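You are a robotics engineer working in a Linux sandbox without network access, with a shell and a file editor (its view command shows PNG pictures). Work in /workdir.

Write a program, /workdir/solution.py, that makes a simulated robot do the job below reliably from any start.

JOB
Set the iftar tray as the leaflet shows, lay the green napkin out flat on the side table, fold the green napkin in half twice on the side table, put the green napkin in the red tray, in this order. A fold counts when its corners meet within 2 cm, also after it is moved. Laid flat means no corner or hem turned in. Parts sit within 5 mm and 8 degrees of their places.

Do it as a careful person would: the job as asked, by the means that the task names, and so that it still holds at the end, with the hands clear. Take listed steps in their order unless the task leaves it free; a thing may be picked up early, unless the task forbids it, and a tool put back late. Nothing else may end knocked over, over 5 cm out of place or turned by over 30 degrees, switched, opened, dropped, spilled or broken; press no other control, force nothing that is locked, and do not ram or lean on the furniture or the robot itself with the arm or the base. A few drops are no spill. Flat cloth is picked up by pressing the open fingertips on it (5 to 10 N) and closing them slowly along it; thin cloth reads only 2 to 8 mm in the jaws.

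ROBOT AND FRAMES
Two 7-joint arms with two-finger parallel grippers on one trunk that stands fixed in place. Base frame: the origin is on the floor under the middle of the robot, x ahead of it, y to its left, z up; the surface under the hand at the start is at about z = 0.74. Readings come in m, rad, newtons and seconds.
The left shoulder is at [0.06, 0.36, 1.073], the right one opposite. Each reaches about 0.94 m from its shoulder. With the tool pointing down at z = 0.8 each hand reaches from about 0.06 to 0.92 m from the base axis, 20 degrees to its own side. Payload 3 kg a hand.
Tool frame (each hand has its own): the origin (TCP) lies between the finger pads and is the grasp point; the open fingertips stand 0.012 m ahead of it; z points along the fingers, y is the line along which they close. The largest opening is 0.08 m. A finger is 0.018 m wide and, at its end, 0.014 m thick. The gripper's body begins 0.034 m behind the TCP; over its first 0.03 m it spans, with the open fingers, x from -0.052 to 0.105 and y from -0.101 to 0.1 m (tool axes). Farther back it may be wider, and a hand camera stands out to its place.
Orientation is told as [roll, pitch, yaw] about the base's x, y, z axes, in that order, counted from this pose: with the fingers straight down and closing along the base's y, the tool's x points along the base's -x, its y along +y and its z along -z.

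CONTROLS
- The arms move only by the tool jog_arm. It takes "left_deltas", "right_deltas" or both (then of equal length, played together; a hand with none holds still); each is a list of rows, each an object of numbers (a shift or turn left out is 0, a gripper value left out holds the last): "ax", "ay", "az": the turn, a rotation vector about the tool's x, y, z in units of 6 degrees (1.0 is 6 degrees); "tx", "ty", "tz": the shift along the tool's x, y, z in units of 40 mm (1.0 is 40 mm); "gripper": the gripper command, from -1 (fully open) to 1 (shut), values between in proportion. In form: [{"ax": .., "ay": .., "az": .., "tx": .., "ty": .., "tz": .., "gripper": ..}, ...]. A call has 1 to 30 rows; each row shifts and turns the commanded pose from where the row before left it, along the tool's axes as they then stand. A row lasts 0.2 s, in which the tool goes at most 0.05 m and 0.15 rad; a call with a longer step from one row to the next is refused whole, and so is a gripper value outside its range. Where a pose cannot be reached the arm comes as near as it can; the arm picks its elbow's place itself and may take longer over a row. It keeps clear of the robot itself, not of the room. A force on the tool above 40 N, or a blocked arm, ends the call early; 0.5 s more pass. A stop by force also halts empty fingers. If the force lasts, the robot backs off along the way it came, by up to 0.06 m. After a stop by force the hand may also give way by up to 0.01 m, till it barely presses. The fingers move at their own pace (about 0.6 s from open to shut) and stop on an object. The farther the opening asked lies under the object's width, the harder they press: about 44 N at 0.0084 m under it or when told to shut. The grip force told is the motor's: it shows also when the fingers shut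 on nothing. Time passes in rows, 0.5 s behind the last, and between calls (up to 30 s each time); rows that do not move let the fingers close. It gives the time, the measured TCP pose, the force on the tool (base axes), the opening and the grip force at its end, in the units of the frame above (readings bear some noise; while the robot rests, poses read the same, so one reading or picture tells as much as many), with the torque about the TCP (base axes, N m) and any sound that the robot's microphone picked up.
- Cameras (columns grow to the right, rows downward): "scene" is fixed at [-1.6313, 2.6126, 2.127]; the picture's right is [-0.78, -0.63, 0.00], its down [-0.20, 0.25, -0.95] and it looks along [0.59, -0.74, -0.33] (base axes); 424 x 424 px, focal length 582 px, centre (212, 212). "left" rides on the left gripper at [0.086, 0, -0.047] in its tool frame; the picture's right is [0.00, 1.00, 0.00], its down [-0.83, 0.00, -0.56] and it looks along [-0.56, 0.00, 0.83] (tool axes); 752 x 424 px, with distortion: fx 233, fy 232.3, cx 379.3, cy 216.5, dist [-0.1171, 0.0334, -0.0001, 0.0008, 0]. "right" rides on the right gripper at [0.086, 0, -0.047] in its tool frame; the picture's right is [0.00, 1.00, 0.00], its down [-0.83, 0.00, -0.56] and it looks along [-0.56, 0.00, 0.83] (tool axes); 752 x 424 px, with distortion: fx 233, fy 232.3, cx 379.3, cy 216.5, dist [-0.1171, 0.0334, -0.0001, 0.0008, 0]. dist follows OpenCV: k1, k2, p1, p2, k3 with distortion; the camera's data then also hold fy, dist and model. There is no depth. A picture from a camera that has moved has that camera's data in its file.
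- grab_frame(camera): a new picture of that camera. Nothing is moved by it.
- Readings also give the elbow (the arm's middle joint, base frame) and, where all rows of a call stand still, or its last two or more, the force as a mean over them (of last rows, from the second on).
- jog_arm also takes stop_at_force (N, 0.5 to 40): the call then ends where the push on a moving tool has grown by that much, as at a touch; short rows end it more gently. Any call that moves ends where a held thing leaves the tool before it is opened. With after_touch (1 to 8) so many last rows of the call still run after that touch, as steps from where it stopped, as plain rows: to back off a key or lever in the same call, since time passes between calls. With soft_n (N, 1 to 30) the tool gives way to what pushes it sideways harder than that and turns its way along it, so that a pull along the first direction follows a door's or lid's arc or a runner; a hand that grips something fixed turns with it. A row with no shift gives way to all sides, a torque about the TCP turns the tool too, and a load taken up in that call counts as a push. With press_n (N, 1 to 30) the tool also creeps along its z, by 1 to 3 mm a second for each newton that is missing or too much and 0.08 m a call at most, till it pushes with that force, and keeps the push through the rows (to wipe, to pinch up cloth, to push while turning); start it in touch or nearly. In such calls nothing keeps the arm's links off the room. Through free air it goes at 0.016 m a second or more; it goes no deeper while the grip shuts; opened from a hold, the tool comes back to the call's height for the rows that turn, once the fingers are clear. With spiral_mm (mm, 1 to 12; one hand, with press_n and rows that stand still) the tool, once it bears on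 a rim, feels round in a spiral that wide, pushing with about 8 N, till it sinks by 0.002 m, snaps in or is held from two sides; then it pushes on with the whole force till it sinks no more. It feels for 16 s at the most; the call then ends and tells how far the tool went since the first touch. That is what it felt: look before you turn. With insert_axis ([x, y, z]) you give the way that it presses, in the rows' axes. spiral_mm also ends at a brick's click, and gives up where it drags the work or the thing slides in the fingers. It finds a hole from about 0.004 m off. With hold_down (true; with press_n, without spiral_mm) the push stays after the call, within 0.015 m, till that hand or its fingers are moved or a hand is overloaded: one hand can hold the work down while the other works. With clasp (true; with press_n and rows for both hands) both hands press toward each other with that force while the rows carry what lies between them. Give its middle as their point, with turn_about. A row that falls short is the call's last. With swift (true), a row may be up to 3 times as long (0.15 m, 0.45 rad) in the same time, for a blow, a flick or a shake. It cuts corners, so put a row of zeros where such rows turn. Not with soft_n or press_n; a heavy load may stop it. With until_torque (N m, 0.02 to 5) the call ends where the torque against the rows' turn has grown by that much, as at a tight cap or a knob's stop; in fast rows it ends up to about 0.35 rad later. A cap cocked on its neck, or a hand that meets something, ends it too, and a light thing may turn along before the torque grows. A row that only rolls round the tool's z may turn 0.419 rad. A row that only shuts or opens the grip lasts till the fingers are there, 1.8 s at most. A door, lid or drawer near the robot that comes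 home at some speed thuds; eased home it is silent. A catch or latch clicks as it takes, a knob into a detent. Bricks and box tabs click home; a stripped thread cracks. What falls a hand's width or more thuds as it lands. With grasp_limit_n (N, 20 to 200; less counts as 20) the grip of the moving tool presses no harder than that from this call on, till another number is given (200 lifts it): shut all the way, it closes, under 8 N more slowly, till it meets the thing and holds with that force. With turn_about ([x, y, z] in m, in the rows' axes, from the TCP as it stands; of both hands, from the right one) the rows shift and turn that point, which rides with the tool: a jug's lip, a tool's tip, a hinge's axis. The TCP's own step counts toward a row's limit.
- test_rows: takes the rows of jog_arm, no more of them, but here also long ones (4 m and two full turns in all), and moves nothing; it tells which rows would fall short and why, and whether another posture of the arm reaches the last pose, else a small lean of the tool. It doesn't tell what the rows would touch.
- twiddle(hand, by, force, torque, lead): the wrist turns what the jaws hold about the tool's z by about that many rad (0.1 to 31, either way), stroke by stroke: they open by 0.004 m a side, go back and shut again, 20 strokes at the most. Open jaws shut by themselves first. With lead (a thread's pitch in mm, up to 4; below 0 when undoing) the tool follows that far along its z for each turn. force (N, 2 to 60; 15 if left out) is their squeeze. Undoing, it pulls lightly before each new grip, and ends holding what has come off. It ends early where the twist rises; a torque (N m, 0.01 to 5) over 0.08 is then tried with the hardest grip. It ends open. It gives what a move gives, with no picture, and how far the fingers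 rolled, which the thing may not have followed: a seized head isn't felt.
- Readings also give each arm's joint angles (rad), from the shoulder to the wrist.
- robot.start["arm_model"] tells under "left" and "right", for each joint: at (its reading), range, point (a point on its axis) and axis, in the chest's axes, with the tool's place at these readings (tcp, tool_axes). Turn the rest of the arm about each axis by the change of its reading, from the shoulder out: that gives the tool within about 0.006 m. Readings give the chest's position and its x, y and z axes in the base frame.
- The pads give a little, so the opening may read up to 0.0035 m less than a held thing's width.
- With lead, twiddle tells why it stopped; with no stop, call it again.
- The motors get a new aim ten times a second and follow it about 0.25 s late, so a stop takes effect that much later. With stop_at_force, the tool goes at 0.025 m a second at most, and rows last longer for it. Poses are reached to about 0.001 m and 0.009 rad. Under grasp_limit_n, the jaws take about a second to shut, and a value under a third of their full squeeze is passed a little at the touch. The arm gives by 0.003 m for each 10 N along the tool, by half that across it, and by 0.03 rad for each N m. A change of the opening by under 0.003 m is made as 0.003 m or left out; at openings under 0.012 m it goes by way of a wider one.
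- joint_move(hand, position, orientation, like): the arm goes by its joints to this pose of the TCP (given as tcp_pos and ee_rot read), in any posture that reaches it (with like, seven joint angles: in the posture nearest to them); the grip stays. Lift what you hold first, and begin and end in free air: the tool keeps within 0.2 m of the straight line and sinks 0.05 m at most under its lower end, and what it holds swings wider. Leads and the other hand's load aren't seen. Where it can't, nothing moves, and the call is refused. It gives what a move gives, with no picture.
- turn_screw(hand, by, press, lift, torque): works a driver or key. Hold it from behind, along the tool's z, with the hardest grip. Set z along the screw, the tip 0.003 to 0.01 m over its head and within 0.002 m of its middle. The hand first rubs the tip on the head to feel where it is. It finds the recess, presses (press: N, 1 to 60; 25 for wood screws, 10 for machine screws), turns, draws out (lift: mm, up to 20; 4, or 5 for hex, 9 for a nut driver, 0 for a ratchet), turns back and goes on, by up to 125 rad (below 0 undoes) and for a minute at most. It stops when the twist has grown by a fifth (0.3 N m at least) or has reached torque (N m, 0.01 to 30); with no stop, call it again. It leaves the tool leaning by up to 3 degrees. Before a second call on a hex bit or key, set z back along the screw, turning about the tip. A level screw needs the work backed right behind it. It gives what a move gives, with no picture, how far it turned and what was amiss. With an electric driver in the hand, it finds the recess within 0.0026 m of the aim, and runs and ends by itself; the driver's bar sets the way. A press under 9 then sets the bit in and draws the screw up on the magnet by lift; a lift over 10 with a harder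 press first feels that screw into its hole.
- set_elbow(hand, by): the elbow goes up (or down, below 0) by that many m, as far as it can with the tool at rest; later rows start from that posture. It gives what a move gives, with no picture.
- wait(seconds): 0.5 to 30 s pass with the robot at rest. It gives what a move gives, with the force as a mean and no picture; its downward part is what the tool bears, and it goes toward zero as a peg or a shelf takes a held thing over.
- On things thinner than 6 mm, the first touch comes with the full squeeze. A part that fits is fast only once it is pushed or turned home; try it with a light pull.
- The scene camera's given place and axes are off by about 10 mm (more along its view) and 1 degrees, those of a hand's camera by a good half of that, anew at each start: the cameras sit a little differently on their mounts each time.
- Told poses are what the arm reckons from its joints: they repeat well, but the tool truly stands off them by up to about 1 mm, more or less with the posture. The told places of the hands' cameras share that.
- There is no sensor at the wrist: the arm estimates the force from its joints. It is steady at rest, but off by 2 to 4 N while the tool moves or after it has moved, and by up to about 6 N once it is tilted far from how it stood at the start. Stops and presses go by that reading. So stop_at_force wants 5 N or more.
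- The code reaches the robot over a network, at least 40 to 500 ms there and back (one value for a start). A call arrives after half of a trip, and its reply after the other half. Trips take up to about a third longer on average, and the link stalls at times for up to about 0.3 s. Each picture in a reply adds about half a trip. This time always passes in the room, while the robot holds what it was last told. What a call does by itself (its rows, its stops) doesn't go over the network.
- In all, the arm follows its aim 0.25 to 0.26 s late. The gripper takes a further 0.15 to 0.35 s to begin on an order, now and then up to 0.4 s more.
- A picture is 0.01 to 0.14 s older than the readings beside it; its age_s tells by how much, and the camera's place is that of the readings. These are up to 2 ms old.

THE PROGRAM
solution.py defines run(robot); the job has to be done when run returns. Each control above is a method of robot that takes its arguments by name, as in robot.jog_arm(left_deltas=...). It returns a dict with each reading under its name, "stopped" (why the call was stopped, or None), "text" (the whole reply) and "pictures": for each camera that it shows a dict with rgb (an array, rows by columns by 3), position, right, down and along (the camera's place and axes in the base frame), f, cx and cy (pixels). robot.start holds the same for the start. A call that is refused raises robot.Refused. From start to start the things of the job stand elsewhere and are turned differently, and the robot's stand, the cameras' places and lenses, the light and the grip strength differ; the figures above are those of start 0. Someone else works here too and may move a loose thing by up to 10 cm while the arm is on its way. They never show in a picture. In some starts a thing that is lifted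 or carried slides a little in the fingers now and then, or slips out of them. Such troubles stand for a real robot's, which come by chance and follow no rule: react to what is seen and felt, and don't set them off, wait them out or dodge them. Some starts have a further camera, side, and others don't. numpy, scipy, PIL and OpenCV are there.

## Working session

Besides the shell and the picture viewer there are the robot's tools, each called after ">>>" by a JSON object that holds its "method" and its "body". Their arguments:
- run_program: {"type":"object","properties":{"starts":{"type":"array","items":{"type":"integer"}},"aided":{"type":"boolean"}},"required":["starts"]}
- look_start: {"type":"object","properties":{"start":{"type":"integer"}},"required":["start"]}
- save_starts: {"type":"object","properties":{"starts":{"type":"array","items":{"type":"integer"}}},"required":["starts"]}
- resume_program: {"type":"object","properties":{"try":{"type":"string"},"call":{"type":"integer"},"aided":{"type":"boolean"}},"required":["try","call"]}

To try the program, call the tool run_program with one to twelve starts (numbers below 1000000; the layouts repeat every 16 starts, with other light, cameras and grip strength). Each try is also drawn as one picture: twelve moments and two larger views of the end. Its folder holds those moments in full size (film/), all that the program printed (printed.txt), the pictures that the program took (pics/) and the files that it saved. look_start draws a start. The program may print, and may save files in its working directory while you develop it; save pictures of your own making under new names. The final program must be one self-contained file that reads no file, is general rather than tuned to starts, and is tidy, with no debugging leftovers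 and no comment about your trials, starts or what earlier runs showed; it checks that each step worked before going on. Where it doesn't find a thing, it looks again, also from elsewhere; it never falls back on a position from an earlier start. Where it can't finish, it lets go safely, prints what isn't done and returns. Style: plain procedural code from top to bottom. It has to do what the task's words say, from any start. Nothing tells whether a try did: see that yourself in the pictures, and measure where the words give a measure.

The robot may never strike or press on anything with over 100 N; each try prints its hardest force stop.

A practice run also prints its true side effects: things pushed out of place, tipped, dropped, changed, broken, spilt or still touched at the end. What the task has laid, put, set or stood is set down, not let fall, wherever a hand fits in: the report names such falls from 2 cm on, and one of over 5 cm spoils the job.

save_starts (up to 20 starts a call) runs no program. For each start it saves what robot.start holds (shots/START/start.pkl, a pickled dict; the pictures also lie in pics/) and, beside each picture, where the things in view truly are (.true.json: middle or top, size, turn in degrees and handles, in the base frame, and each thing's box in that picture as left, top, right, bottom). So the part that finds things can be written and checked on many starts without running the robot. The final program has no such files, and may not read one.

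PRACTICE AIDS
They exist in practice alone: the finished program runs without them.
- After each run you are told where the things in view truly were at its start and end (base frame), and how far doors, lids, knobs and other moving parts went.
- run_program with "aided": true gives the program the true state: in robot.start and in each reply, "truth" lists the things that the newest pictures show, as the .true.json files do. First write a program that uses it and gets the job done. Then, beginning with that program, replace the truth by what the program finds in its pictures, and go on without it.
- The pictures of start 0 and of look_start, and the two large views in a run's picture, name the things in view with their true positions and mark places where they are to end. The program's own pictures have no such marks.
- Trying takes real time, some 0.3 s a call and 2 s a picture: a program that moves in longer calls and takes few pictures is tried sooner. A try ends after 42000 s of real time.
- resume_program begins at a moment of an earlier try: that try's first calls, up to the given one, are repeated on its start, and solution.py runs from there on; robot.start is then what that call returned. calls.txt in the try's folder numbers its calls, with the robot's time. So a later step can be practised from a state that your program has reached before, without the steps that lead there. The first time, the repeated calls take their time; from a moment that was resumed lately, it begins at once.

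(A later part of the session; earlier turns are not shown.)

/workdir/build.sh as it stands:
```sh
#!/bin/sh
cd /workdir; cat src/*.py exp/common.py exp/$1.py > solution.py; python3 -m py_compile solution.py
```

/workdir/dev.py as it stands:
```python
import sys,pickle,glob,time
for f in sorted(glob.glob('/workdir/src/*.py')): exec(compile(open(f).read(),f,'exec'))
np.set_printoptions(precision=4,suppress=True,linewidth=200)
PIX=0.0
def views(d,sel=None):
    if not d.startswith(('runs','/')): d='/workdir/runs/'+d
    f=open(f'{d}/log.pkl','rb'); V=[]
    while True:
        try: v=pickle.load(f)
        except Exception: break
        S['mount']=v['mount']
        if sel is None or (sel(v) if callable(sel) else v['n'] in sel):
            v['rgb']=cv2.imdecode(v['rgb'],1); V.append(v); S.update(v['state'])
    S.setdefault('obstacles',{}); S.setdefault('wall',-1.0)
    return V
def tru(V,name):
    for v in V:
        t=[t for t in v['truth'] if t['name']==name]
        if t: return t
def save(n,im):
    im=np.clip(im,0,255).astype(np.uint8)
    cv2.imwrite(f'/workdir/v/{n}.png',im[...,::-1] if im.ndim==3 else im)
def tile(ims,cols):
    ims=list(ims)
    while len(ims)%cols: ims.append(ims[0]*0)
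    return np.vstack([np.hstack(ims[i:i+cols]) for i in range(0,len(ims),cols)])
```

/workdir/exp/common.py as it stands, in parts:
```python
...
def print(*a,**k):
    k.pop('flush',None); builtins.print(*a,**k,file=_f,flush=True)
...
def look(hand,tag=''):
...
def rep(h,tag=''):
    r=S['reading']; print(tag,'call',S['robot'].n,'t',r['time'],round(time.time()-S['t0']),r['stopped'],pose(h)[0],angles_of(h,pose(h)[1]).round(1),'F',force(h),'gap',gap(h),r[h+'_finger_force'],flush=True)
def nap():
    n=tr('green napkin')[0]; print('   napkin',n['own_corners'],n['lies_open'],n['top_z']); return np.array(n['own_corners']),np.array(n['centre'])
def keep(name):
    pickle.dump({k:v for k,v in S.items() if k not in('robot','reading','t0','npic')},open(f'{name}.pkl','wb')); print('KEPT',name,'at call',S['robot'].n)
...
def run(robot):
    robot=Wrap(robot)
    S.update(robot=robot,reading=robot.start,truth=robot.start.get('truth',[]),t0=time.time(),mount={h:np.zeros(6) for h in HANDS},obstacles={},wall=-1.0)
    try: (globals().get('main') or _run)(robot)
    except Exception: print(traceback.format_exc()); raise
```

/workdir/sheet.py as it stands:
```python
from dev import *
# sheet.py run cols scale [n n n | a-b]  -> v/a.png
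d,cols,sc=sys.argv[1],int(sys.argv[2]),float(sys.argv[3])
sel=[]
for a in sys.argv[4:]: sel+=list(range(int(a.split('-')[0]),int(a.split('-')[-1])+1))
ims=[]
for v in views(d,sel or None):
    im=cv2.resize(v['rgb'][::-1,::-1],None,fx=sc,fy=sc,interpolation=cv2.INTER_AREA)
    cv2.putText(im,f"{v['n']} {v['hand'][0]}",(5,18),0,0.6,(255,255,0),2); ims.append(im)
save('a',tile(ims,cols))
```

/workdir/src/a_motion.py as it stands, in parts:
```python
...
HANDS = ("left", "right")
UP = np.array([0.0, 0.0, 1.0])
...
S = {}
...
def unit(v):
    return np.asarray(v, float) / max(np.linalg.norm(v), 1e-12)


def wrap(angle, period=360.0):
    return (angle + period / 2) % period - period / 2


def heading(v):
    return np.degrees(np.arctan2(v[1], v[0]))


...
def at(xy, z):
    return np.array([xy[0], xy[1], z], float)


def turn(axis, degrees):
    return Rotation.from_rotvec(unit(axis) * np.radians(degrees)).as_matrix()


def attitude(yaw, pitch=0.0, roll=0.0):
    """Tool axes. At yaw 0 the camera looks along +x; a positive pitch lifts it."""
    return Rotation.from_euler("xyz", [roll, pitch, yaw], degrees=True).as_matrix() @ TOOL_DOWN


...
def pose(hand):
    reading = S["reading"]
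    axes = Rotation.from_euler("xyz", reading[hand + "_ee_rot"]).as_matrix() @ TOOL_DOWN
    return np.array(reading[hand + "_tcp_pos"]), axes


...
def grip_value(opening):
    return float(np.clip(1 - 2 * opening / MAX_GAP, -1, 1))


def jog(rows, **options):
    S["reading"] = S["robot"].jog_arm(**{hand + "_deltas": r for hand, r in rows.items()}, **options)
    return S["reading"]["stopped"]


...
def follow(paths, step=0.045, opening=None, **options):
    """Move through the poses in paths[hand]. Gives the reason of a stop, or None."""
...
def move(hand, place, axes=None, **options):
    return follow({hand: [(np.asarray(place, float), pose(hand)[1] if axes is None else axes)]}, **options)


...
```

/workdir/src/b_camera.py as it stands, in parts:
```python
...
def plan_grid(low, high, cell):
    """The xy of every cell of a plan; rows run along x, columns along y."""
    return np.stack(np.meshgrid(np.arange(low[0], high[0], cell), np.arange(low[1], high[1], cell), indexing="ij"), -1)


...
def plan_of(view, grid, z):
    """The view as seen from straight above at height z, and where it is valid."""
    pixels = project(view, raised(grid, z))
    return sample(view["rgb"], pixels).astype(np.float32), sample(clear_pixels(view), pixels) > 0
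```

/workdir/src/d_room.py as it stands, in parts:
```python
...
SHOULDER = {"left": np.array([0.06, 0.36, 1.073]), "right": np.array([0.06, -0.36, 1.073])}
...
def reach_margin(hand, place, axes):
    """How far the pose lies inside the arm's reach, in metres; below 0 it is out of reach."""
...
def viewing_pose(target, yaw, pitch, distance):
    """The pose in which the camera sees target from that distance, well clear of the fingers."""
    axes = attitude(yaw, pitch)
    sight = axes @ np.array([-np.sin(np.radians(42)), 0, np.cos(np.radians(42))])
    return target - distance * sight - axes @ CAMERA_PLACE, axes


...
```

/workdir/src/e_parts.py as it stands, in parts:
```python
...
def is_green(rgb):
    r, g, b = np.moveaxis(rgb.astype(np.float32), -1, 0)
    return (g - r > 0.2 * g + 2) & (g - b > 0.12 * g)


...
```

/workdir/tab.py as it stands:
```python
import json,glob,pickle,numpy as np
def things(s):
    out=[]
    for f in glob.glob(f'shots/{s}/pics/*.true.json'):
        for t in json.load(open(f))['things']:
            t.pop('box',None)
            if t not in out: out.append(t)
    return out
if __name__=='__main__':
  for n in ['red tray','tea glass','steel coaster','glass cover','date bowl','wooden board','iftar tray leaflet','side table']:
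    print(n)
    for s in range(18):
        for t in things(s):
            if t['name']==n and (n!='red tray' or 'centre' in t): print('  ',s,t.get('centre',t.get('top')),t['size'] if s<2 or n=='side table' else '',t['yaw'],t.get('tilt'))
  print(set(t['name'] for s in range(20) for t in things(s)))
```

View /workdir/start0/pics/000_scene.png

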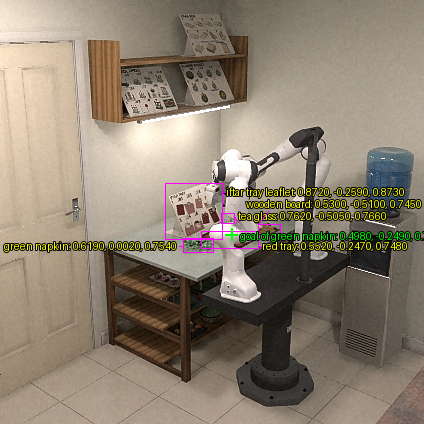

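```bash
cd /workdir && python3 sheet.py 005_start0 3 0.66 0 1 2 8 9 10 11 19 20 && python3 - <<'E'
from tab import *
for t in things(0): print(t)
E
```

```text
{'name': 'red tray', 'centre': [0.552, -0.247, 0.748], 'size': [0.22, 0.32, 0.016], 'yaw': -87.0, 'tilt': 0, 'foot_top_z': [0.74, 0.756]}
{'name': 'steel coaster', 'centre': [0.555, -0.552, 0.758], 'size': [0.06, 0.058, 0.016], 'yaw': -90.0, 'tilt': 0, 'foot_top_z': [0.75, 0.766]}
{'name': 'tea glass', 'centre': [0.762, -0.505, 0.766], 'size': [0.058, 0.057, 0.088], 'yaw': -89.0, 'tilt': 87, 'foot_top_z': [0.727, 0.806]}
{'name': 'glass cover', 'centre': [0.661, -0.447, 0.766], 'size': [0.062, 0.062, 0.033], 'yaw': -91.0, 'tilt': 0, 'foot_top_z': [0.75, 0.783]}
{'name': 'date bowl', 'centre': [0.495, -0.474, 0.762], 'size': [0.084, 0.082, 0.025], 'yaw': -90.0, 'tilt': 0, 'foot_top_z': [0.75, 0.775]}
{'name': 'date', 'centre': [0.35, -0.45, 0.749], 'size': [0.036, 0.018, 0.017], 'yaw': 60.0, 'tilt': 180, 'foot_top_z': [0.74, 0.757]}
{'name': 'date', 'centre': [0.393, -0.556, 0.759], 'size': [0.036, 0.018, 0.017], 'yaw': -13.0, 'tilt': 0, 'foot_top_z': [0.75, 0.767]}
{'name': 'date', 'centre': [0.491, -0.623, 0.749], 'size': [0.036, 0.018, 0.017], 'yaw': 180.0, 'tilt': 180, 'foot_top_z': [0.74, 0.757]}
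{'name': 'green napkin', 'centre': [0.619, 0.002, 0.754], 'corners': [[0.517, 0.007, 0.751], [0.677, -0.109, 0.741], [0.733, -0.021, 0.744], [0.633, 0.113, 0.756]], 'top_z': 0.788, 'own_corners': [[0.577, -0.013, 0.741], [0.538, 0.052, 0.742], [0.603, 0.085, 0.746], [0.677, -0.109, 0.741]], 'lies_open': 0.32}
{'name': 'side table', 'top': [0.725, -0.265, 0.74], 'size': [1.22, 0.8], 'yaw': -90.0}
{'name': 'red tray', 'top': [0.498, -0.249, 0.744], 'size': [0.2, 0.196], 'yaw': -87.0}
{'name': 'wooden board', 'centre': [0.53, -0.51, 0.745], 'size': [0.17, 0.3, 0.01], 'yaw': -90.0, 'tilt': 0, 'foot_top_z': [0.74, 0.75]}
{'name': 'iftar tray leaflet', 'centre': [0.872, -0.259, 0.873], 'size': [0.42, 0.193, 0.265], 'yaw': -86.0, 'tilt': 0, 'foot_top_z': [0.74, 1.005]}
```

View /workdir/v/a.png

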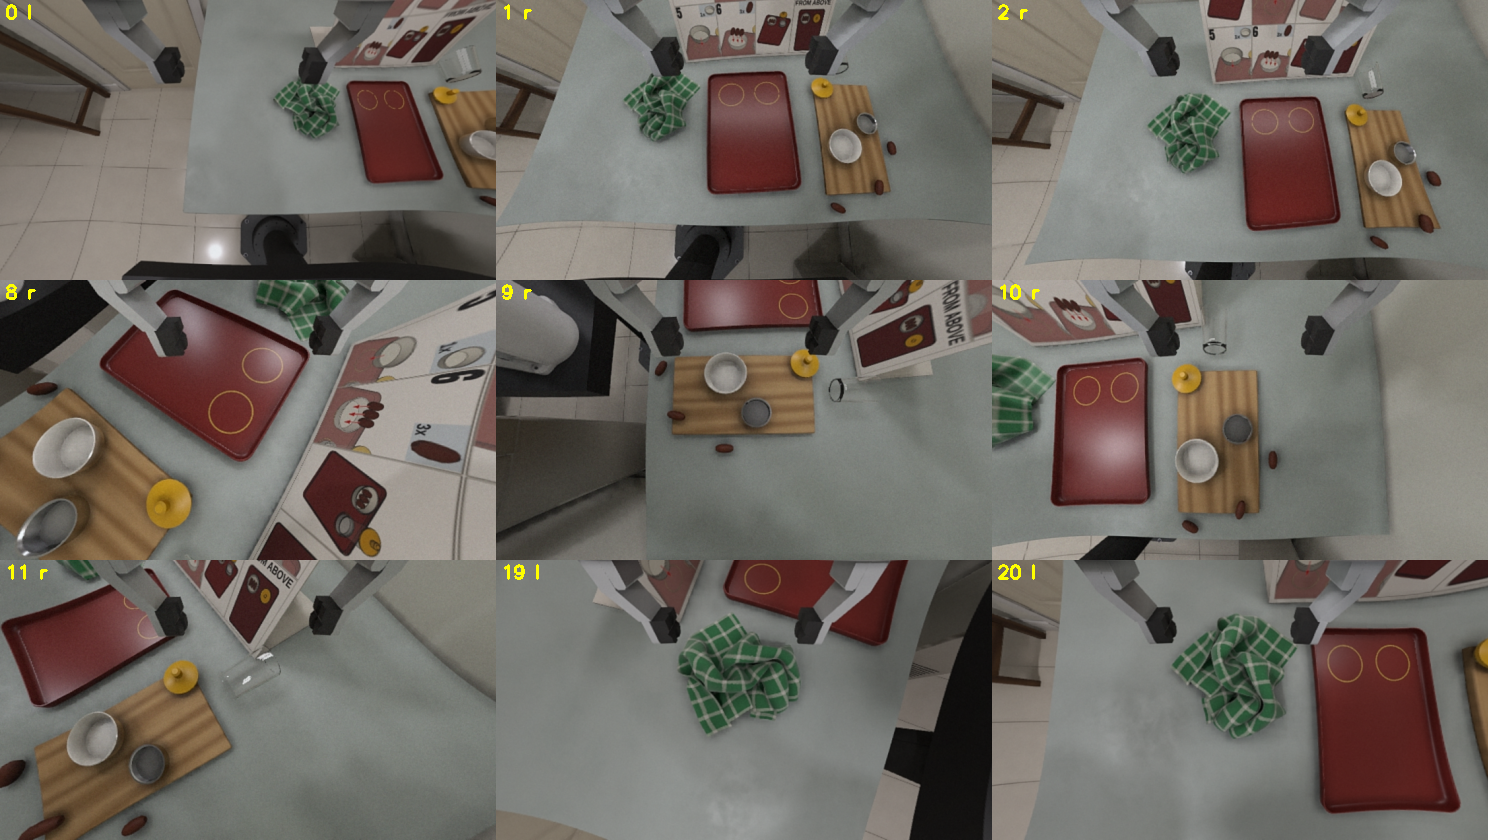

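```bash
cd /workdir && ls runs exp && cat exp/e2.py && ls runs/004* | head -30 && python3 - <<'E'
from tab import *
for s in range(16):
    T=things(s); g=lambda n:[t for t in T if t['name']==n]
    tr=[t for t in g('red tray') if 'centre' in t][0]; tb=g('side table')[0]; n=g('green napkin'); L=g('iftar tray leaflet')[0]
    print(s,'tray',tr['centre'][:2],tr['yaw'],'front %.3f left %.3f'%(tb['top'][0]-.4,tb['top'][1]+.61),tb['yaw'],'leaf',L['centre'][:2],L['yaw'],'nap',n and n[0]['centre'][:2],n and n[0]['own_corners'][3])
E
```

```text
exp:
common.py
e1.py
e2.py
e3.py

runs:
002_start0
003_start1
003_start6
003_start8
003_start9
004_start10
004_start15
005_start0
005_start1
005_start10
005_start11
005_start14
005_start2
005_start3
005_start4
005_start6
005_start7
005_start8
005_start9
def pinch(h,xy,yaw,w=0.04,z=0.74):
    A=attitude(yaw)
    follow({h:[(at(xy,z+0.07),A)]},opening=w); rep(h,'above'); snap(h)
    move(h,at(xy,z+TIP+0.003),A,step=0.02); rep(h,'down')
    jog({h:[{}]*4},press_n=7); rep(h,'press')
    jog({h:[{'gripper':grip_value(o)} for o in np.linspace(w,0,8)]+[{}]*2},press_n=7); rep(h,'closed'); snap(h)
def main(robot):
    C,N=nap()
    c=C[3,:2]; d=unit(N[:2]-c)
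    p=c+0.025*d
    yaw=wrap(heading(d)-90,180)
    move('right',[0.5,N[1]-0.25,1.0],attitude(90,-10))
    pinch('left',p,yaw)
    move('left',at(p,0.8)); rep('left'); snap('left'); nap()
    move('left',[0.5,N[1]+0.05,1.22]); rep('left'); snap('right'); nap(); snap('left')
    robot.wait(seconds=2); snap('right'); nap()
    move('left',[0.5,N[1]+0.05,1.22],attitude(yaw-90)); snap('right'); nap()
    follow({'left':[([0.7,N[1]+0.1,1.2],attitude(-20)),([0.7,N[1]+0.1,1.14],attitude(-20)),([0.3,N[1]+0.1,0.77],attitude(-20))]},step=0.03); rep('left'); snap('right'); nap()
    set_fingers('left',0.05)
    move('left',[0.3,N[1]+0.1,0.9])
    move('left',[0.5,N[1]+0.1,0.95],attitude(0,30),opening=0.08); snap('left'); nap(); rep('left')
runs/004_start10:
calls.txt
film
film.png
log.pkl
log.txt
pics
printed.txt
solution.py

runs/004_start15:
calls.txt
film
film.png
log.pkl
log.txt
pics
printed.txt
solution.py
0 tray [0.552, -0.247] -87.0 front 0.325 left 0.345 -90.0 leaf [0.872, -0.259] -86.0 nap [0.619, 0.002] [0.677, -0.109, 0.741]
1 tray [0.529, -0.245] -99.0 front 0.325 left 0.345 -90.0 leaf [0.834, -0.257] -86.0 nap [0.53, -0.015] [0.599, -0.123, 0.741]
2 tray [0.491, -0.283] 102.0 front 0.275 left 0.295 -90.0 leaf [0.812, -0.317] -97.0 nap [0.574, -0.048] [0.651, -0.141, 0.741]
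3 tray [0.422, -0.032] 81.0 front 0.225 left 0.545 -90.0 leaf [0.801, -0.1] -79.0 nap [0.476, 0.158] [0.563, 0.099, 0.743]
4 tray [0.424, -0.219] -97.0 front 0.225 left 0.345 -90.0 leaf [0.768, -0.273] -100.0 nap [0.398, 0.035] [0.468, -0.062, 0.741]
5 tray [0.45, -0.042] -88.0 front 0.225 left 0.545 -90.0 leaf [0.779, -0.093] -102.0 nap [0.5, 0.237] [0.594, 0.204, 0.741]
6 tray [0.49, -0.126] 171.0 front 0.225 left 0.445 -90.0 leaf [0.794, -0.206] -84.0 nap [0.407, 0.13] [0.488, 0.058, 0.741]
7 tray [0.411, -0.118] 91.0 front 0.225 left 0.445 -90.0 leaf [0.802, -0.202] -109.0 nap [0.437, 0.11] [0.49, 0.006, 0.747]
8 tray [0.537, -0.228] 118.0 front 0.325 left 0.345 -90.0 leaf [0.901, -0.309] -94.0 nap [0.525, -0.003] [0.62, -0.059, 0.759]
9 tray [0.464, 0.047] -85.0 front 0.225 left 0.645 -90.0 leaf [0.795, -0.025] -88.0 nap [0.424, 0.277] [0.532, 0.223, 0.741]
10 tray [0.423, -0.036] -91.0 front 0.225 left 0.545 -90.0 leaf [0.806, -0.076] -82.0 nap [0.501, 0.245] [0.551, 0.131, 0.741]
11 tray [0.448, -0.175] -76.0 front 0.225 left 0.395 -90.0 leaf [0.788, -0.217] -87.0 nap [0.503, 0.018] [0.6, -0.071, 0.746]
12 tray [0.42, -0.087] -101.0 front 0.225 left 0.495 -90.0 leaf [0.79, -0.139] -80.0 nap [0.439, 0.159] [0.506, 0.059, 0.741]
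13 tray [0.542, -0.252] -103.0 front 0.325 left 0.345 -90.0 leaf [0.88, -0.309] -89.0 nap [0.573, -0.024] [0.637, -0.142, 0.741]
14 tray [0.447, -0.12] 80.0 front 0.225 left 0.445 -90.0 leaf [0.763, -0.214] -88.0 nap [0.476, 0.08] [0.555, -0.013, 0.741]
15 tray [0.434, -0.162] -91.0 front 0.225 left 0.445 -90.0 leaf [0.732, -0.181] -87.0 nap [0.504, 0.138] [0.601, 0.047, 0.743]
```

```bash
cd /workdir && cat >> exp/common.py <<'E'
_TRAYS=np.array([[.552,-.247],[.529,-.245],[.491,-.283],[.422,-.032],[.424,-.219],[.45,-.042],[.49,-.126],[.411,-.118],[.537,-.228],[.464,.047],[.423,-.036],[.448,-.175],[.42,-.087],[.542,-.252],[.447,-.12],[.434,-.162]])
def layout():
    c=[t for t in tr('red tray') if 'centre' in t][0]['centre']; return int(np.linalg.norm(_TRAYS-c[:2],axis=1).argmin())
E
cat > exp/e4.py <<'E'
import os
def within_reach(hand, place, axes):
    outward = unit(at(place - SHOULDER[hand], 0))
    options=[turn(np.cross(outward, UP), lean) @ axes for lean in sorted(range(-45,46,3),key=abs)]
    return next((a for a in options if reach_margin(hand, place, a) > 0), axes)
def P(h,p,A): p=np.array(p,float); return (p,within_reach(h,p,A))
def hyaw(h,a):
    m=80 if h=='right' else -80
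    return m+wrap(a-m,180)
def pinch(T,w=0.04):
    T={h:(xy,attitude(hyaw(h,y))) for h,(xy,y) in T.items()}
    for h,(xy,A) in T.items(): follow({h:[P(h,at(xy,0.9),A),P(h,at(xy,0.79),A)]},opening=w)
    follow({h:[P(h,at(xy,0.756),A)] for h,(xy,A) in T.items()},step=0.02)
    jog({h:[{}]*3+[{'gripper':grip_value(w/2)},{'gripper':1},{}] for h in T},press_n=7)
    for h in T: rep(h,'closed')
    follow({h:[(pose(h)[0]+[0,0,0.02],pose(h)[1])] for h in T},step=0.015)
    for h in T: rep(h,'up'); look(h,'pinched')
def release(H,w=0.04):
    jog({h:[{'gripper':grip_value(w)}] for h in H})
    follow({h:[(pose(h)[0]+[0,0,0.1],pose(h)[1])] for h in H},step=0.03)
def survey():
    Y=S['Y']
    follow({'right':[P('right',[0.45,Y-0.4,0.98],attitude(60))]})
    follow({'left':[P('left',*viewing_pose(np.array([S['X'],Y,0.74]),-90,36,0.38))]},opening=0.08)
    v=look('left','survey'); C,N=nap()
    g=plan_grid([0.15,Y-0.35],[0.9,Y+0.3],0.002); rgb,ok=plan_of(v,g,0.743)
    m=(is_green(cv2.blur(rgb,(2,2)))&ok).astype(np.uint8); m=cv2.morphologyEx(m,cv2.MORPH_OPEN,np.ones((2,2))); m=cv2.morphologyEx(m,cv2.MORPH_CLOSE,np.ones((7,7)))
    c=max(cv2.findContours(m,cv2.RETR_EXTERNAL,cv2.CHAIN_APPROX_NONE)[0],key=cv2.contourArea)[:,0]
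    O=g[c[:,1],c[:,0]]; clean={}
    for k in range(4):
        i=np.linalg.norm(O-C[k,:2],axis=1).argmin(); a,b=O[(i+14)%len(O)]-O[i],O[i-14]-O[i]
        if np.linalg.norm(O[i]-C[k,:2])<0.014 and unit(a)@unit(b)>-0.55 and C[k,2]<0.748: clean[k]=(C[k,:2],unit(unit(a)+unit(b)))
    print('   clean',list(clean),'area',cv2.contourArea(c)*4e-6/0.09)
    return C[:,:2],O,clean
def lay2(sep,sign):
    X,Y=S['X'],S['Y']; ys={'left':Y+sep/2,'right':Y-sep/2}
    follow({h:[P(h,at(pose(h)[0],1.0),pose(h)[1])] for h in HANDS})
    A={h:attitude((90+S['diag']*45*sign)*(1 if h=='right' else -1)) for h in HANDS}
    follow({h:[P(h,[X-sign*0.2,ys[h],1.12],A[h])] for h in HANDS}); S['robot'].wait(seconds=0.5); look('left','hang2'); nap()
    follow({h:[P(h,[X+sign*d,ys[h],z],A[h]) for d,z in((-0.18,1.05),(-0.04,0.93),(0.09,0.8),(0.135,0.762))] for h in HANDS},step=0.03)
    for h in HANDS: rep(h,'laid')
    release(HANDS)
def main(robot):
    L=layout(); print(os.getcwd(),L)
    tb=tr('side table')[0]['top']; S['Y']=Y=tb[1]+0.61-0.225; S['X']=X=0.49; S['diag']=L%2
    C,N=nap(); c=C[3,:2]; d=unit(N[:2]-c)
    move('right',[0.45,Y-0.45,1.0],attitude(90,-45))
    move('left',[0.45,Y-0.15,1.0],attitude(0)); look('right','hand'); move('left',[0.45,Y-0.15,1.0],attitude(-90)); look('right','hand')
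    move('right',[0.45,Y-0.5,1.0],attitude(90,-30))
    perp=(L//2)%2
    pinch({'left':(c+0.025*d,heading(d)+(0 if perp else 90))})
    A=pose('left')[1]; A2=turn(UP,wrap(0-heading(d),180))@A
    follow({'left':[P('left',at(pose('left')[0]+[-0.03,0.05,0],0.95),A),P('left',[X+0.26,Y,1.18],A2)]}); robot.wait(seconds=0.5); look('right','hang'); nap()
    follow({'left':[P('left',[X+d,Y,z],A2) for d,z in((0.24,1.14),(0,0.92),(-0.13,0.8),(-0.18,0.762))]},step=0.035); rep('left','laid')
    release(['left'])
    for it in range(4):
        C,O,clean=survey(); N=O.mean(0)
        if len(clean)==4 and tr('green napkin')[0]['lies_open']>0.95: break
        pairs=[(k,(k+1)%4) for k in clean if (k+1)%4 in clean]
        if pairs:
            k=max(pairs,key=lambda p:abs(C[p[0],1]-C[p[1],1])); G=[(clean[i][0]+0.025*clean[i][1],heading(clean[i][1])+90) for i in k]; sep=0.26
        else:
            a=min(clean.values(),key=lambda c:abs(c[0][0]-0.42)); u=unit(N-a[0]); r=np.linalg.norm(O-a[0],axis=1)
            off=np.abs((O-a[0])@[-u[1],u[0]])*((r>0.24)&(r<0.31)); p=O[off.argmax()]; w=unit(N-p)
            G=[(a[0]+0.025*a[1],heading(a[1])+90),(p+0.02*w,heading(w)+90)]; sep=np.linalg.norm(G[0][0]-G[1][0])
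        G.sort(key=lambda g:-g[0][1]); e=G[0][0]-G[1][0]; sign=-np.sign((N-G[1][0])@[e[1],-e[0]])
        print('  pair',pairs,G,sign)
        pinch(dict(zip(HANDS,G))); lay2(sep,sign)
    keep('flat')
E
./build.sh e4
```

```text
(no output)
```

>>> {"method": "run_program", "body": {"starts": [0,1,2,4,6,7,9,11], "aided": true}}

```text
start 0: the program crashed; ended at 82 s after 37 calls; force stops 0; side effects: none; picture: runs/006_start0/film.png
truly, at the start (base frame, m): red tray middle [0.552, -0.247, 0.748], turned -87.0 degrees; steel coaster middle [0.555, -0.552, 0.758], turned -90.0 degrees; tea glass middle [0.762, -0.505, 0.766], turned -89.0 degrees; glass cover middle [0.661, -0.447, 0.766], turned -91.0 degrees; date bowl middle [0.495, -0.474, 0.762], turned -90.0 degrees; date middle [0.35, -0.45, 0.749], turned 60.0 degrees; date middle [0.393, -0.556, 0.759], turned -13.0 degrees; date middle [0.491, -0.623, 0.749], turned 180.0 degrees; green napkin middle [0.619, 0.002, 0.754], its own corners [[0.577, -0.013, 0.741], [0.538, 0.052, 0.742], [0.603, 0.085, 0.746], [0.677, -0.109, 0.741]], 32% lying open; side table top [0.725, -0.265, 0.74], turned -90.0 degrees; red tray top [0.498, -0.249, 0.744], turned -87.0 degrees; wooden board middle [0.53, -0.51, 0.745], turned -90.0 degrees; iftar tray leaflet middle [0.872, -0.259, 0.873], turned -86.0 degrees
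truly, at the end (base frame, m): red tray middle [0.552, -0.247, 0.748], turned -87.0 degrees; steel coaster middle [0.555, -0.552, 0.758], turned -90.0 degrees; tea glass middle [0.762, -0.505, 0.766], turned -89.0 degrees; glass cover middle [0.661, -0.447, 0.766], turned -91.0 degrees; date bowl middle [0.495, -0.474, 0.762], turned -90.0 degrees; date middle [0.35, -0.45, 0.749], turned 60.0 degrees; green napkin middle [0.451, -0.015, 0.75], its own corners [[0.456, -0.081, 0.741], [0.645, -0.014, 0.741], [0.387, 0.022, 0.748], [0.281, -0.019, 0.722]], 51% lying open; side table top [0.725, -0.265, 0.74], turned -90.0 degrees; red tray top [0.498, -0.249, 0.744], turned -87.0 degrees; wooden board middle [0.53, -0.51, 0.745], turned -90.0 degrees; iftar tray leaflet middle [0.872, -0.259, 0.873], turned -86.0 degrees
Traceback (most recent call last):
  File "solution.py", line 789, in run
    try: (globals().get('main') or _run)(robot)
         ~~~~~~~~~~~~~~~~~~~~~~~~~~~~~~~^^^^^^^
  File "solution.py", line 856, in main
    a=min(clean.values(),key=lambda c:abs(c[0][0]-0.42)); u=unit(N-a[0]); r=np.linalg.norm(O-a[0],axis=1)
ValueError: min() iterable argument is empty

start 1: the program crashed; ended at 76 s after 37 calls; force stops 0; side effects: none; picture: runs/006_start1/film.png
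truly, at the start (base frame, m): red tray middle [0.529, -0.245, 0.748], turned -99.0 degrees; steel coaster middle [0.523, -0.606, 0.755], turned 19.0 degrees; tea glass middle [0.67, -0.584, 0.794], turned -171.0 degrees; glass cover middle [0.64, -0.466, 0.766], turned -90.0 degrees; date bowl middle [0.539, -0.449, 0.762], turned 81.0 degrees; date middle [0.387, -0.608, 0.753], turned 82.0 degrees; date middle [0.45, -0.442, 0.759], turned 133.0 degrees; date middle [0.412, -0.56, 0.759], turned 8.0 degrees; green napkin middle [0.53, -0.015, 0.754], its own corners [[0.491, -0.026, 0.741], [0.456, 0.033, 0.757], [0.534, 0.103, 0.77], [0.599, -0.123, 0.741]], 36% lying open; side table top [0.725, -0.265, 0.74], turned -90.0 degrees; red tray top [0.475, -0.237, 0.744], turned -99.0 degrees; wooden board middle [0.53, -0.51, 0.745], turned -90.0 degrees; iftar tray leaflet middle [0.834, -0.257, 0.873], turned -86.0 degrees
truly, at the end (base frame, m): red tray middle [0.529, -0.245, 0.748], turned -99.0 degrees; steel coaster middle [0.523, -0.606, 0.755], turned 19.0 degrees; tea glass middle [0.67, -0.584, 0.794], turned -171.0 degrees; glass cover middle [0.64, -0.466, 0.766], turned -90.0 degrees; date bowl middle [0.539, -0.449, 0.762], turned 81.0 degrees; date middle [0.45, -0.442, 0.759], turned 133.0 degrees; green napkin middle [0.51, 0.006, 0.753], its own corners [[0.363, -0.049, 0.763], [0.525, 0.013, 0.742], [0.662, 0.05, 0.741], [0.544, -0.036, 0.741]], 30% lying open; side table top [0.725, -0.265, 0.74], turned -90.0 degrees; red tray top [0.475, -0.237, 0.744], turned -99.0 degrees; wooden board middle [0.53, -0.51, 0.745], turned -90.0 degrees; iftar tray leaflet middle [0.834, -0.257, 0.873], turned -86.0 degrees
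Traceback (most recent call last):
  File "solution.py", line 789, in run
    try: (globals().get('main') or _run)(robot)
         ~~~~~~~~~~~~~~~~~~~~~~~~~~~~~~~^^^^^^^
  File "solution.py", line 856, in main
    a=min(clean.values(),key=lambda c:abs(c[0][0]-0.42)); u=unit(N-a[0]); r=np.linalg.norm(O-a[0],axis=1)
ValueError: min() iterable argument is empty

start 2: the program crashed; ended at 42 s after 20 calls; force stops 0; side effects: none; picture: runs/006_start2/film.png
truly, at the start (base frame, m): red tray middle [0.491, -0.283, 0.748], turned 102.0 degrees; steel coaster middle [0.521, -0.588, 0.758], turned -90.0 degrees; tea glass middle [0.643, -0.659, 0.784], turned -54.0 degrees; glass cover middle [0.606, -0.502, 0.766], turned -90.0 degrees; date bowl middle [0.461, -0.51, 0.762], turned -90.0 degrees; date middle [0.361, -0.479, 0.759], turned -97.0 degrees; date middle [0.315, -0.603, 0.749], turned 70.0 degrees; date middle [0.44, -0.61, 0.759], turned -28.0 degrees; green napkin middle [0.574, -0.048, 0.755], its own corners [[0.54, -0.073, 0.741], [0.521, -0.008, 0.787], [0.532, 0.018, 0.747], [0.651, -0.141, 0.741]], 30% lying open; side table top [0.675, -0.315, 0.74], turned -90.0 degrees; red tray top [0.544, -0.272, 0.744], turned 102.0 degrees; wooden board middle [0.496, -0.546, 0.745], turned -90.0 degrees; iftar tray leaflet middle [0.812, -0.317, 0.873], turned -97.0 degrees
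truly, at the end (base frame, m): red tray middle [0.504, -0.273, 0.748], turned 102.0 degrees; steel coaster middle [0.521, -0.588, 0.758], turned -90.0 degrees; tea glass middle [0.643, -0.659, 0.784], turned -54.0 degrees; glass cover middle [0.606, -0.502, 0.766], turned -90.0 degrees; date bowl middle [0.461, -0.51, 0.762], turned -90.0 degrees; date middle [0.361, -0.479, 0.759], turned -97.0 degrees; date middle [0.315, -0.603, 0.749], turned 70.0 degrees; green napkin middle [0.574, -0.048, 0.755], its own corners [[0.54, -0.073, 0.741], [0.521, -0.008, 0.787], [0.532, 0.018, 0.747], [0.654, -0.138, 0.741]], 30% lying open; side table top [0.675, -0.315, 0.74], turned -90.0 degrees; red tray top [0.558, -0.262, 0.744], turned 102.0 degrees; wooden board middle [0.496, -0.546, 0.745], turned -90.0 degrees; iftar tray leaflet middle [0.812, -0.317, 0.873], turned -97.0 degrees
Traceback (most recent call last):
  File "solution.py", line 789, in run
    try: (globals().get('main') or _run)(robot)
         ~~~~~~~~~~~~~~~~~~~~~~~~~~~~~~~^^^^^^^
  File "solution.py", line 856, in main
    a=min(clean.values(),key=lambda c:abs(c[0][0]-0.42)); u=unit(N-a[0]); r=np.linalg.norm(O-a[0],axis=1)
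ValueError: min() iterable argument is empty

start 4: the program ran to its end; ended at 176 s after 85 calls; force stops 1, the hardest at 41 N; side effects: none; picture: runs/006_start4/film.png
truly, at the start (base frame, m): red tray middle [0.424, -0.219, 0.748], turned -97.0 degrees; steel coaster middle [0.376, -0.582, 0.758], turned 56.0 degrees; tea glass middle [0.663, -0.561, 0.767], turned -85.0 degrees; glass cover middle [0.543, -0.46, 0.766], turned -90.0 degrees; date bowl middle [0.398, -0.469, 0.762], turned -90.0 degrees; date middle [0.294, -0.461, 0.759], turned -115.0 degrees; date middle [0.449, -0.606, 0.749], turned 149.0 degrees; date middle [0.479, -0.473, 0.759], turned 92.0 degrees; green napkin middle [0.398, 0.035, 0.757], its own corners [[0.36, 0.022, 0.741], [0.319, 0.079, 0.743], [0.37, 0.103, 0.759], [0.468, -0.062, 0.741]], 31% lying open; side table top [0.625, -0.265, 0.74], turned -90.0 degrees; red tray top [0.369, -0.213, 0.744], turned -97.0 degrees; wooden board middle [0.433, -0.504, 0.745], turned -90.0 degrees; iftar tray leaflet middle [0.768, -0.273, 0.873], turned -100.0 degrees
truly, at the end (base frame, m): red tray middle [0.424, -0.219, 0.748], turned -97.0 degrees; steel coaster middle [0.376, -0.582, 0.758], turned 56.0 degrees; tea glass middle [0.663, -0.561, 0.767], turned -85.0 degrees; glass cover middle [0.543, -0.46, 0.766], turned -90.0 degrees; date bowl middle [0.398, -0.469, 0.762], turned -90.0 degrees; green napkin middle [0.495, 0.007, 0.751], its own corners [[0.573, -0.019, 0.744], [0.63, -0.012, 0.745], [0.481, 0.094, 0.741], [0.33, -0.008, 0.752]], 38% lying open; side table top [0.625, -0.265, 0.74], turned -90.0 degrees; red tray top [0.369, -0.213, 0.744], turned -97.0 degrees; iftar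 tray leaflet middle [0.768, -0.273, 0.873], turned -100.0 degrees

start 6: the program crashed; ended at 154 s after 71 calls; force stops 0; side effects: none; picture: runs/006_start6/film.png
truly, at the start (base frame, m): red tray middle [0.49, -0.126, 0.748], turned 171.0 degrees; steel coaster middle [0.455, -0.452, 0.758], turned -90.0 degrees; tea glass middle [0.549, -0.493, 0.794], turned 101.0 degrees; glass cover middle [0.557, -0.357, 0.766], turned -63.0 degrees; date bowl middle [0.284, -0.314, 0.76], turned 87.0 degrees; date middle [0.379, -0.453, 0.759], turned -9.0 degrees; date middle [0.36, -0.513, 0.749], turned -130.0 degrees; date middle [0.284, -0.423, 0.759], turned 14.0 degrees; green napkin middle [0.407, 0.13, 0.757], its own corners [[0.372, 0.108, 0.741], [0.372, 0.176, 0.786], [0.378, 0.209, 0.741], [0.488, 0.058, 0.741]], 29% lying open; side table top [0.625, -0.165, 0.74], turned -90.0 degrees; red tray top [0.498, -0.071, 0.744], turned 171.0 degrees; iftar tray leaflet middle [0.794, -0.206, 0.873], turned -84.0 degrees; wooden board middle [0.43, -0.41, 0.745], turned -90.0 degrees
truly, at the end (base frame, m): red tray middle [0.49, -0.126, 0.748], turned 171.0 degrees; steel coaster middle [0.455, -0.452, 0.758], turned -90.0 degrees; tea glass middle [0.549, -0.493, 0.794], turned 101.0 degrees; glass cover middle [0.557, -0.357, 0.766], turned -63.0 degrees; date bowl middle [0.284, -0.314, 0.76], turned 87.0 degrees; date middle [0.379, -0.453, 0.759], turned -9.0 degrees; date middle [0.36, -0.513, 0.749], turned -130.0 degrees; date middle [0.284, -0.423, 0.759], turned 14.0 degrees; green napkin middle [0.498, 0.33, 0.753], its own corners [[0.49, 0.322, 0.741], [0.372, 0.31, 0.766], [0.558, 0.413, 0.752], [0.589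, 0.349, 0.741]], 40% lying open; side table top [0.625, -0.165, 0.74], turned -90.0 degrees; red tray top [0.498, -0.071, 0.744], turned 171.0 degrees; wooden board middle [0.43, -0.41, 0.745], turned -90.0 degrees; iftar tray leaflet middle [0.794, -0.206, 0.873], turned -84.0 degrees
Traceback (most recent call last):
  File "solution.py", line 789, in run
    try: (globals().get('main') or _run)(robot)
         ~~~~~~~~~~~~~~~~~~~~~~~~~~~~~~~^^^^^^^
  File "solution.py", line 856, in main
    a=min(clean.values(),key=lambda c:abs(c[0][0]-0.42)); u=unit(N-a[0]); r=np.linalg.norm(O-a[0],axis=1)
ValueError: min() iterable argument is empty

start 7: the program ran to its end; ended at 176 s after 85 calls; force stops 2, the hardest at 59 N; side effects: none; picture: runs/006_start7/film.png
truly, at the start (base frame, m): red tray middle [0.411, -0.118, 0.748], turned 91.0 degrees; steel coaster middle [0.45, -0.431, 0.758], turned -92.0 degrees; tea glass middle [0.535, -0.434, 0.794], turned -92.0 degrees; glass cover middle [0.589, -0.327, 0.763], turned -159.0 degrees; date bowl middle [0.426, -0.34, 0.762], turned 2.0 degrees; date middle [0.342, -0.369, 0.759], turned -143.0 degrees; date middle [0.386, -0.431, 0.759], turned 66.0 degrees; date middle [0.286, -0.462, 0.759], turned 92.0 degrees; green napkin middle [0.437, 0.11, 0.756], its own corners [[0.399, 0.092, 0.741], [0.369, 0.162, 0.743], [0.489, 0.255, 0.741], [0.49, 0.006, 0.747]], 36% lying open; side table top [0.625, -0.165, 0.74], turned -90.0 degrees; red tray top [0.466, -0.117, 0.744], turned 91.0 degrees; wooden board middle [0.426, -0.388, 0.745], turned -92.0 degrees; iftar tray leaflet middle [0.802, -0.202, 0.873], turned -109.0 degrees
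truly, at the end (base frame, m): red tray middle [0.411, -0.118, 0.748], turned 91.0 degrees; steel coaster middle [0.45, -0.431, 0.758], turned -92.0 degrees; tea glass middle [0.535, -0.434, 0.794], turned -92.0 degrees; glass cover middle [0.589, -0.327, 0.763], turned -159.0 degrees; date bowl middle [0.426, -0.34, 0.762], turned 2.0 degrees; date middle [0.342, -0.369, 0.759], turned -143.0 degrees; date middle [0.386, -0.431, 0.759], turned 66.0 degrees; date middle [0.286, -0.462, 0.759], turned 92.0 degrees; green napkin middle [0.481, 0.081, 0.75], its own corners [[0.577, 0.081, 0.741], [0.616, 0.088, 0.741], [0.567, 0.141, 0.741], [0.349, 0.135, 0.752]], 35% lying open; side table top [0.625, -0.165, 0.74], turned -90.0 degrees; red tray top [0.466, -0.117, 0.744], turned 91.0 degrees; iftar tray leaflet middle [0.802, -0.202, 0.873], turned -109.0 degrees

start 9: the program crashed; ended at 108 s after 54 calls; force stops 0; side effects: none; picture: runs/006_start9/film.png
truly, at the start (base frame, m): red tray middle [0.464, 0.047, 0.748], turned -85.0 degrees; steel coaster middle [0.437, -0.306, 0.755], turned 102.0 degrees; tea glass middle [0.65, -0.343, 0.767], turned 63.0 degrees; glass cover middle [0.593, -0.177, 0.763], turned 58.0 degrees; date bowl middle [0.325, -0.202, 0.762], turned 91.0 degrees; date middle [0.484, -0.164, 0.759], turned -14.0 degrees; date middle [0.285, -0.126, 0.759], turned 85.0 degrees; date middle [0.296, -0.326, 0.749], turned -22.0 degrees; green napkin middle [0.424, 0.277, 0.756], its own corners [[0.399, 0.246, 0.741], [0.338, 0.263, 0.75], [0.368, 0.312, 0.744], [0.532, 0.223, 0.741]], 30% lying open; side table top [0.625, 0.035, 0.74], turned -90.0 degrees; red tray top [0.409, 0.043, 0.744],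 turned -85.0 degrees; wooden board middle [0.43, -0.21, 0.745], turned -90.0 degrees; iftar tray leaflet middle [0.795, -0.025, 0.873], turned -88.0 degrees
truly, at the end (base frame, m): red tray middle [0.464, 0.047, 0.748], turned -85.0 degrees; tea glass middle [0.65, -0.343, 0.767], turned 63.0 degrees; glass cover middle [0.593, -0.177, 0.763], turned 58.0 degrees; date bowl middle [0.325, -0.202, 0.762], turned 91.0 degrees; date middle [0.484, -0.164, 0.759], turned -14.0 degrees; date middle [0.285, -0.126, 0.759], turned 85.0 degrees; green napkin middle [0.48, 0.318, 0.761], its own corners [[0.481, 0.268, 0.74], [0.482, 0.393, 0.747], [0.445, 0.299, 0.741], [0.462, 0.252, 0.759]], 21% lying open; side table top [0.625, 0.035, 0.74], turned -90.0 degrees; red tray top [0.409, 0.043, 0.744], turned -85.0 degrees; wooden board middle [0.43, -0.21, 0.745], turned -90.0 degrees; iftar tray leaflet middle [0.795, -0.025, 0.873], turned -88.0 degrees
Traceback (most recent call last):
  File "solution.py", line 789, in run
    try: (globals().get('main') or _run)(robot)
         ~~~~~~~~~~~~~~~~~~~~~~~~~~~~~~~^^^^^^^
  File "solution.py", line 856, in main
    a=min(clean.values(),key=lambda c:abs(c[0][0]-0.42)); u=unit(N-a[0]); r=np.linalg.norm(O-a[0],axis=1)
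ValueError: min() iterable argument is empty

start 11: the program crashed; ended at 61 s after 37 calls; force stops 5, the hardest at 63 N; side effects: none; picture: runs/006_start11/film.png
truly, at the start (base frame, m): red tray middle [0.448, -0.175, 0.748], turned -76.0 degrees; steel coaster middle [0.458, -0.521, 0.758], turned 47.0 degrees; tea glass middle [0.664, -0.573, 0.767], turned -109.0 degrees; glass cover middle [0.54, -0.416, 0.766], turned -90.0 degrees; date bowl middle [0.395, -0.424, 0.762], turned -90.0 degrees; date middle [0.317, -0.574, 0.749], turned 21.0 degrees; date middle [0.468, -0.438, 0.759], turned -91.0 degrees; date middle [0.37, -0.564, 0.749], turned -49.0 degrees; green napkin middle [0.503, 0.018, 0.756], its own corners [[0.466, -0.006, 0.741], [0.437, 0.068, 0.748], [0.461, 0.075, 0.761], [0.6, -0.071, 0.746]], 33% lying open; side table top [0.625, -0.215, 0.74], turned -90.0 degrees; red tray top [0.395, -0.189, 0.744], turned -76.0 degrees; wooden board middle [0.43, -0.46, 0.745], turned -90.0 degrees; iftar tray leaflet middle [0.788, -0.217, 0.873], turned -87.0 degrees
truly, at the end (base frame, m): red tray middle [0.447, -0.176, 0.748], turned -76.0 degrees; steel coaster middle [0.458, -0.521, 0.758], turned 47.0 degrees; tea glass middle [0.664, -0.573, 0.767], turned -109.0 degrees; glass cover middle [0.54, -0.416, 0.766], turned -90.0 degrees; date bowl middle [0.395, -0.424, 0.762], turned -90.0 degrees; date middle [0.468, -0.438, 0.759], turned -91.0 degrees; date middle [0.37, -0.564, 0.749], turned -49.0 degrees; green napkin middle [0.508, 0.045, 0.759], its own corners [[0.439, 0.072, 0.741], [0.488, 0.107, 0.749], [0.481, 0.05, 0.741], [0.634, -0.068, 0.741]], 34% lying open; side table top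 [0.625, -0.215, 0.74], turned -90.0 degrees; red tray top [0.394, -0.19, 0.744], turned -76.0 degrees; iftar tray leaflet middle [0.788, -0.217, 0.873], turned -87.0 degrees
Traceback (most recent call last):
  File "solution.py", line 789, in run
    try: (globals().get('main') or _run)(robot)
         ~~~~~~~~~~~~~~~~~~~~~~~~~~~~~~~^^^^^^^
  File "solution.py", line 856, in main
    a=min(clean.values(),key=lambda c:abs(c[0][0]-0.42)); u=unit(N-a[0]); r=np.linalg.norm(O-a[0],axis=1)
ValueError: min() iterable argument is empty
```

```bash
cd /workdir && sed -i 's/except Exception: print(traceback.format_exc()); raise/except Exception: print(traceback.format_exc())/' exp/common.py && cut -c1-230 runs/006_start4/log.txt | grep -v "\[pic" | head -50; python3 sheet.py 006_start4 4 0.5 0-15
```

```text
/workdir/runs/006_start4 4
   napkin [[0.36, 0.022, 0.741], [0.319, 0.079, 0.743], [0.37, 0.103, 0.759], [0.468, -0.062, 0.741]] 0.31 0.793
closed call 9 t 20.1 75 None [ 0.4541 -0.0424  0.7534] [-144.6    0.     0.2] F [ 2.3 -0.1  3.8] gap 0.0022 17.8
up call 10 t 21.3 87 None [ 0.4528 -0.0412  0.7698] [-144.5    0.     0.1] F [ 2.2  0.  -1.2] gap 0.0022 17.6
   napkin [[0.798, 0.102, 0.925], [0.69, 0.15, 0.788], [0.83, 0.109, 0.927], [0.76, 0.123, 1.16]] 0.16 1.181
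laid call 15 t 32.2 190 None [0.3128 0.1207 0.7583] [-89.9   0.3   0.6] F [-0.1  0.3  0.3] gap 0.0022 18.0
   napkin [[0.565, 0.064, 0.745], [0.675, 0.169, 0.75], [0.561, 0.109, 0.748], [0.327, 0.121, 0.749]] 0.55 0.766
   clean [0] area 0.4855777777777778
  pair [] [(array([0.3199, 0.1162]), np.float64(96.28315259593727)), (array([0.5804, 0.0443]), np.float64(38.029704414855))] -1.0
closed call 24 t 54.6 332 None [0.3215 0.1156 0.7532] [-83.7   0.    0.4] F [ 3.7 -1.9  3.4] gap 0.0035 7.1
closed call 24 t 54.6 332 None [0.5798 0.0458 0.7539] [38.2  0.2  0.4] F [-3.6  0.   7.6] gap 0.0 22.9
up call 25 t 55.8 345 None [0.3203 0.1166 0.7704] [-83.8   0.1   0.2] F [ 2.7 -1.   0.2] gap 0.0031 6.0
up call 26 t 55.8 348 None [0.5804 0.0442 0.7706] [38.2  0.2  0.2] F [-0.1 -0.1  0.2] gap 0.0 22.7
   napkin [[0.702, 0.26, 0.898], [0.672, 0.237, 0.744], [0.761, 0.32, 0.863], [0.692, 0.262, 1.122]] 0.14 1.126
laid call 32 t 68.0 459 None [0.355  0.2544 0.7612] [-89.7  -0.1   0.1] F [ 1.4 -0.1  0.3] gap 0.0029 5.9
laid call 32 t 68.0 459 None [ 0.3548 -0.0149  0.7632] [89.9  0.1 -0.1] F [-0.1  0.7 -0.7] gap 0.0 22.1
   napkin [[0.58, 0.238, 0.741], [0.652, 0.216, 0.75], [0.606, 0.347, 0.741], [0.346, 0.268, 0.76]] 0.45 0.779
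   clean [2] area 0.3807333333333333
  pair [] [(array([0.5865, 0.3313]), np.float64(-51.10785956706542)), (array([0.371 , 0.2999]), np.float64(72.20975147326338))] -1.0
    ! 39 jog_arm right hand out of reach, approached as far as the arm can: row 13 (row 13: the arm would meet the other arm; short by 0.038 m and 0.017 rad)
closed call 41 t 90.0 547 None [0.5865 0.3307 0.7545] [-51.2  -0.2  -0.1] F [-0.2 -0.4  7. ] gap 0.0 24.9
closed call 41 t 90.0 547 None [0.3737 0.3001 0.7535] [72.1 -0.1 -0.2] F [ 2.2 -1.3  8.1] gap 0.002 32.1
up call 42 t 91.2 557 None [0.5871 0.3309 0.7726] [-51.2  -0.2  -0.1] F [ 1.2 -0.4  1.1] gap 0.0 24.6
up call 43 t 91.2 561 None [0.3708 0.2994 0.7692] [72.2  0.2  0. ] F [-0.3  0.1  0.4] gap 0.002 32.0
   napkin [[0.689, 0.0, 0.862], [0.665, -0.006, 0.756], [0.643, 0.04, 0.905], [0.687, -0.01, 1.119]] 0.14 1.127
laid call 49 t 104.5 640 None [0.3556 0.2269 0.761 ] [-90.1   0.    0.3] F [2.3 0.  2.1] gap 0.0 24.5
laid call 49 t 104.5 640 None [0.3552 0.0113 0.7605] [89.9  0.1 -0. ] F [ 1.6 -0.1  0.9] gap 0.002 31.8
   napkin [[0.573, -0.019, 0.744], [0.628, -0.013, 0.746], [0.477, 0.091, 0.741], [0.33, -0.011, 0.751]] 0.37 0.781
   clean [1] area 0.3035333333333333
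  pair [] [(array([0.6126, 0.0067]), np.float64(218.1465194979601)), (array([ 0.4062, -0.0483]), np.float64(125.81528530587491))] 1.0
    ! 56 jog_arm right hand out of reach, approached as far as the arm can: row 6 (row 6: the arm would meet the other arm; short by 0.021 m and 0.087 rad)
    ! 57 jog_arm right hand out of reach, approached as far as the arm can: row 1 (row 1: the arm would meet the other arm; short by 0.018 m and 0.052 rad)
closed call 58 t 123.8 690 None [0.6135 0.0066 0.7788] [-142.     0.     0.2] F [0.3 1.5 1. ] gap 0.0 24.9
closed call 58 t 123.8 690 None [ 0.4244 -0.1447  0.9251] [98.2  0.1 -0.2] F [-1.2  1.3  1. ] gap 0.0 24.7
up call 59 t 125.0 692 None [0.6135 0.0063 0.7987] [-142.     0.     0.2] F [ 3.4  0.7 -1.1] gap 0.0 24.8
up call 60 t 125.0 694 None [ 0.4239 -0.1452  0.9454] [98.2  0.1 -0.2] F [-0.8  0.  -1.2] gap 0.0 24.6
   napkin [[0.573, -0.019, 0.744], [0.628, -0.013, 0.746], [0.477, 0.091, 0.741], [0.33, -0.011, 0.751]] 0.37 0.781
laid call 66 t 138.4 723 None [0.6266 0.2273 0.7635] [-89.8  -0.1   0.3] F [0.4 1.1 0.4] gap 0.0 24.9
laid call 66 t 138.4 723 None [0.6246 0.0137 0.7623] [89.9  0.   0.2] F [-1.9  1.1 -0.2] gap 0.0 24.8
   napkin [[0.573, -0.019, 0.744], [0.628, -0.016, 0.744], [0.48, 0.093, 0.741], [0.33, -0.009, 0.752]] 0.37 0.781
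   clean [1, 2] area 0.3078666666666667
  pair [(1, 2)] [(array([0.4992, 0.077 ]), np.float64(50.095750925013846)), (array([ 0.6067, -0.0029]), np.float64(238.282525588539))] 1.0
    ! 73 jog_arm right hand out of reach, approached as far as the arm can: row 8 (row 8: the arm would meet the other arm; short by 0.037 m and 0.0 rad)
    ! 74 jog_arm right hand out of reach, approached as far as the arm can: row 1 (row 1: the arm would meet the other arm; short by 0.017 m and 0.0 rad)
closed call 75 t 158.7 783 None [0.4999 0.0771 0.7782] [-130.     0.3    0. ] F [ 0.   0.6 -0.3] gap 0.0 24.7
closed call 75 t 158.7 783 None [ 0.5889 -0.0335  0.8928] [58.5 -0.1  0. ] F [0.3 0.  0.8] gap 0.0 25.3
up call 76 t 159.9 788 None [0.4997 0.077  0.7979] [-130.     0.3    0. ] F [ 0.8  0.  -1.2] gap 0.0 24.9
up call 77 t 159.9 789 None [ 0.5886 -0.0336  0.9124] [58.5 -0.1  0. ] F [ 0.5 -0.1 -0.4] gap 0.0 25.1
    ! 79 jog_arm left hand out of reach, approached as far as the arm can: row 4 (row 4: the arm would meet the other arm; short by 0.009 m and 0.0 rad) | stops so far: 1, the hardest at 41 N | stopped in row 4 (right hand): the f
    ! 80 jog_arm stops so far: 1, the hardest at 41 N
```

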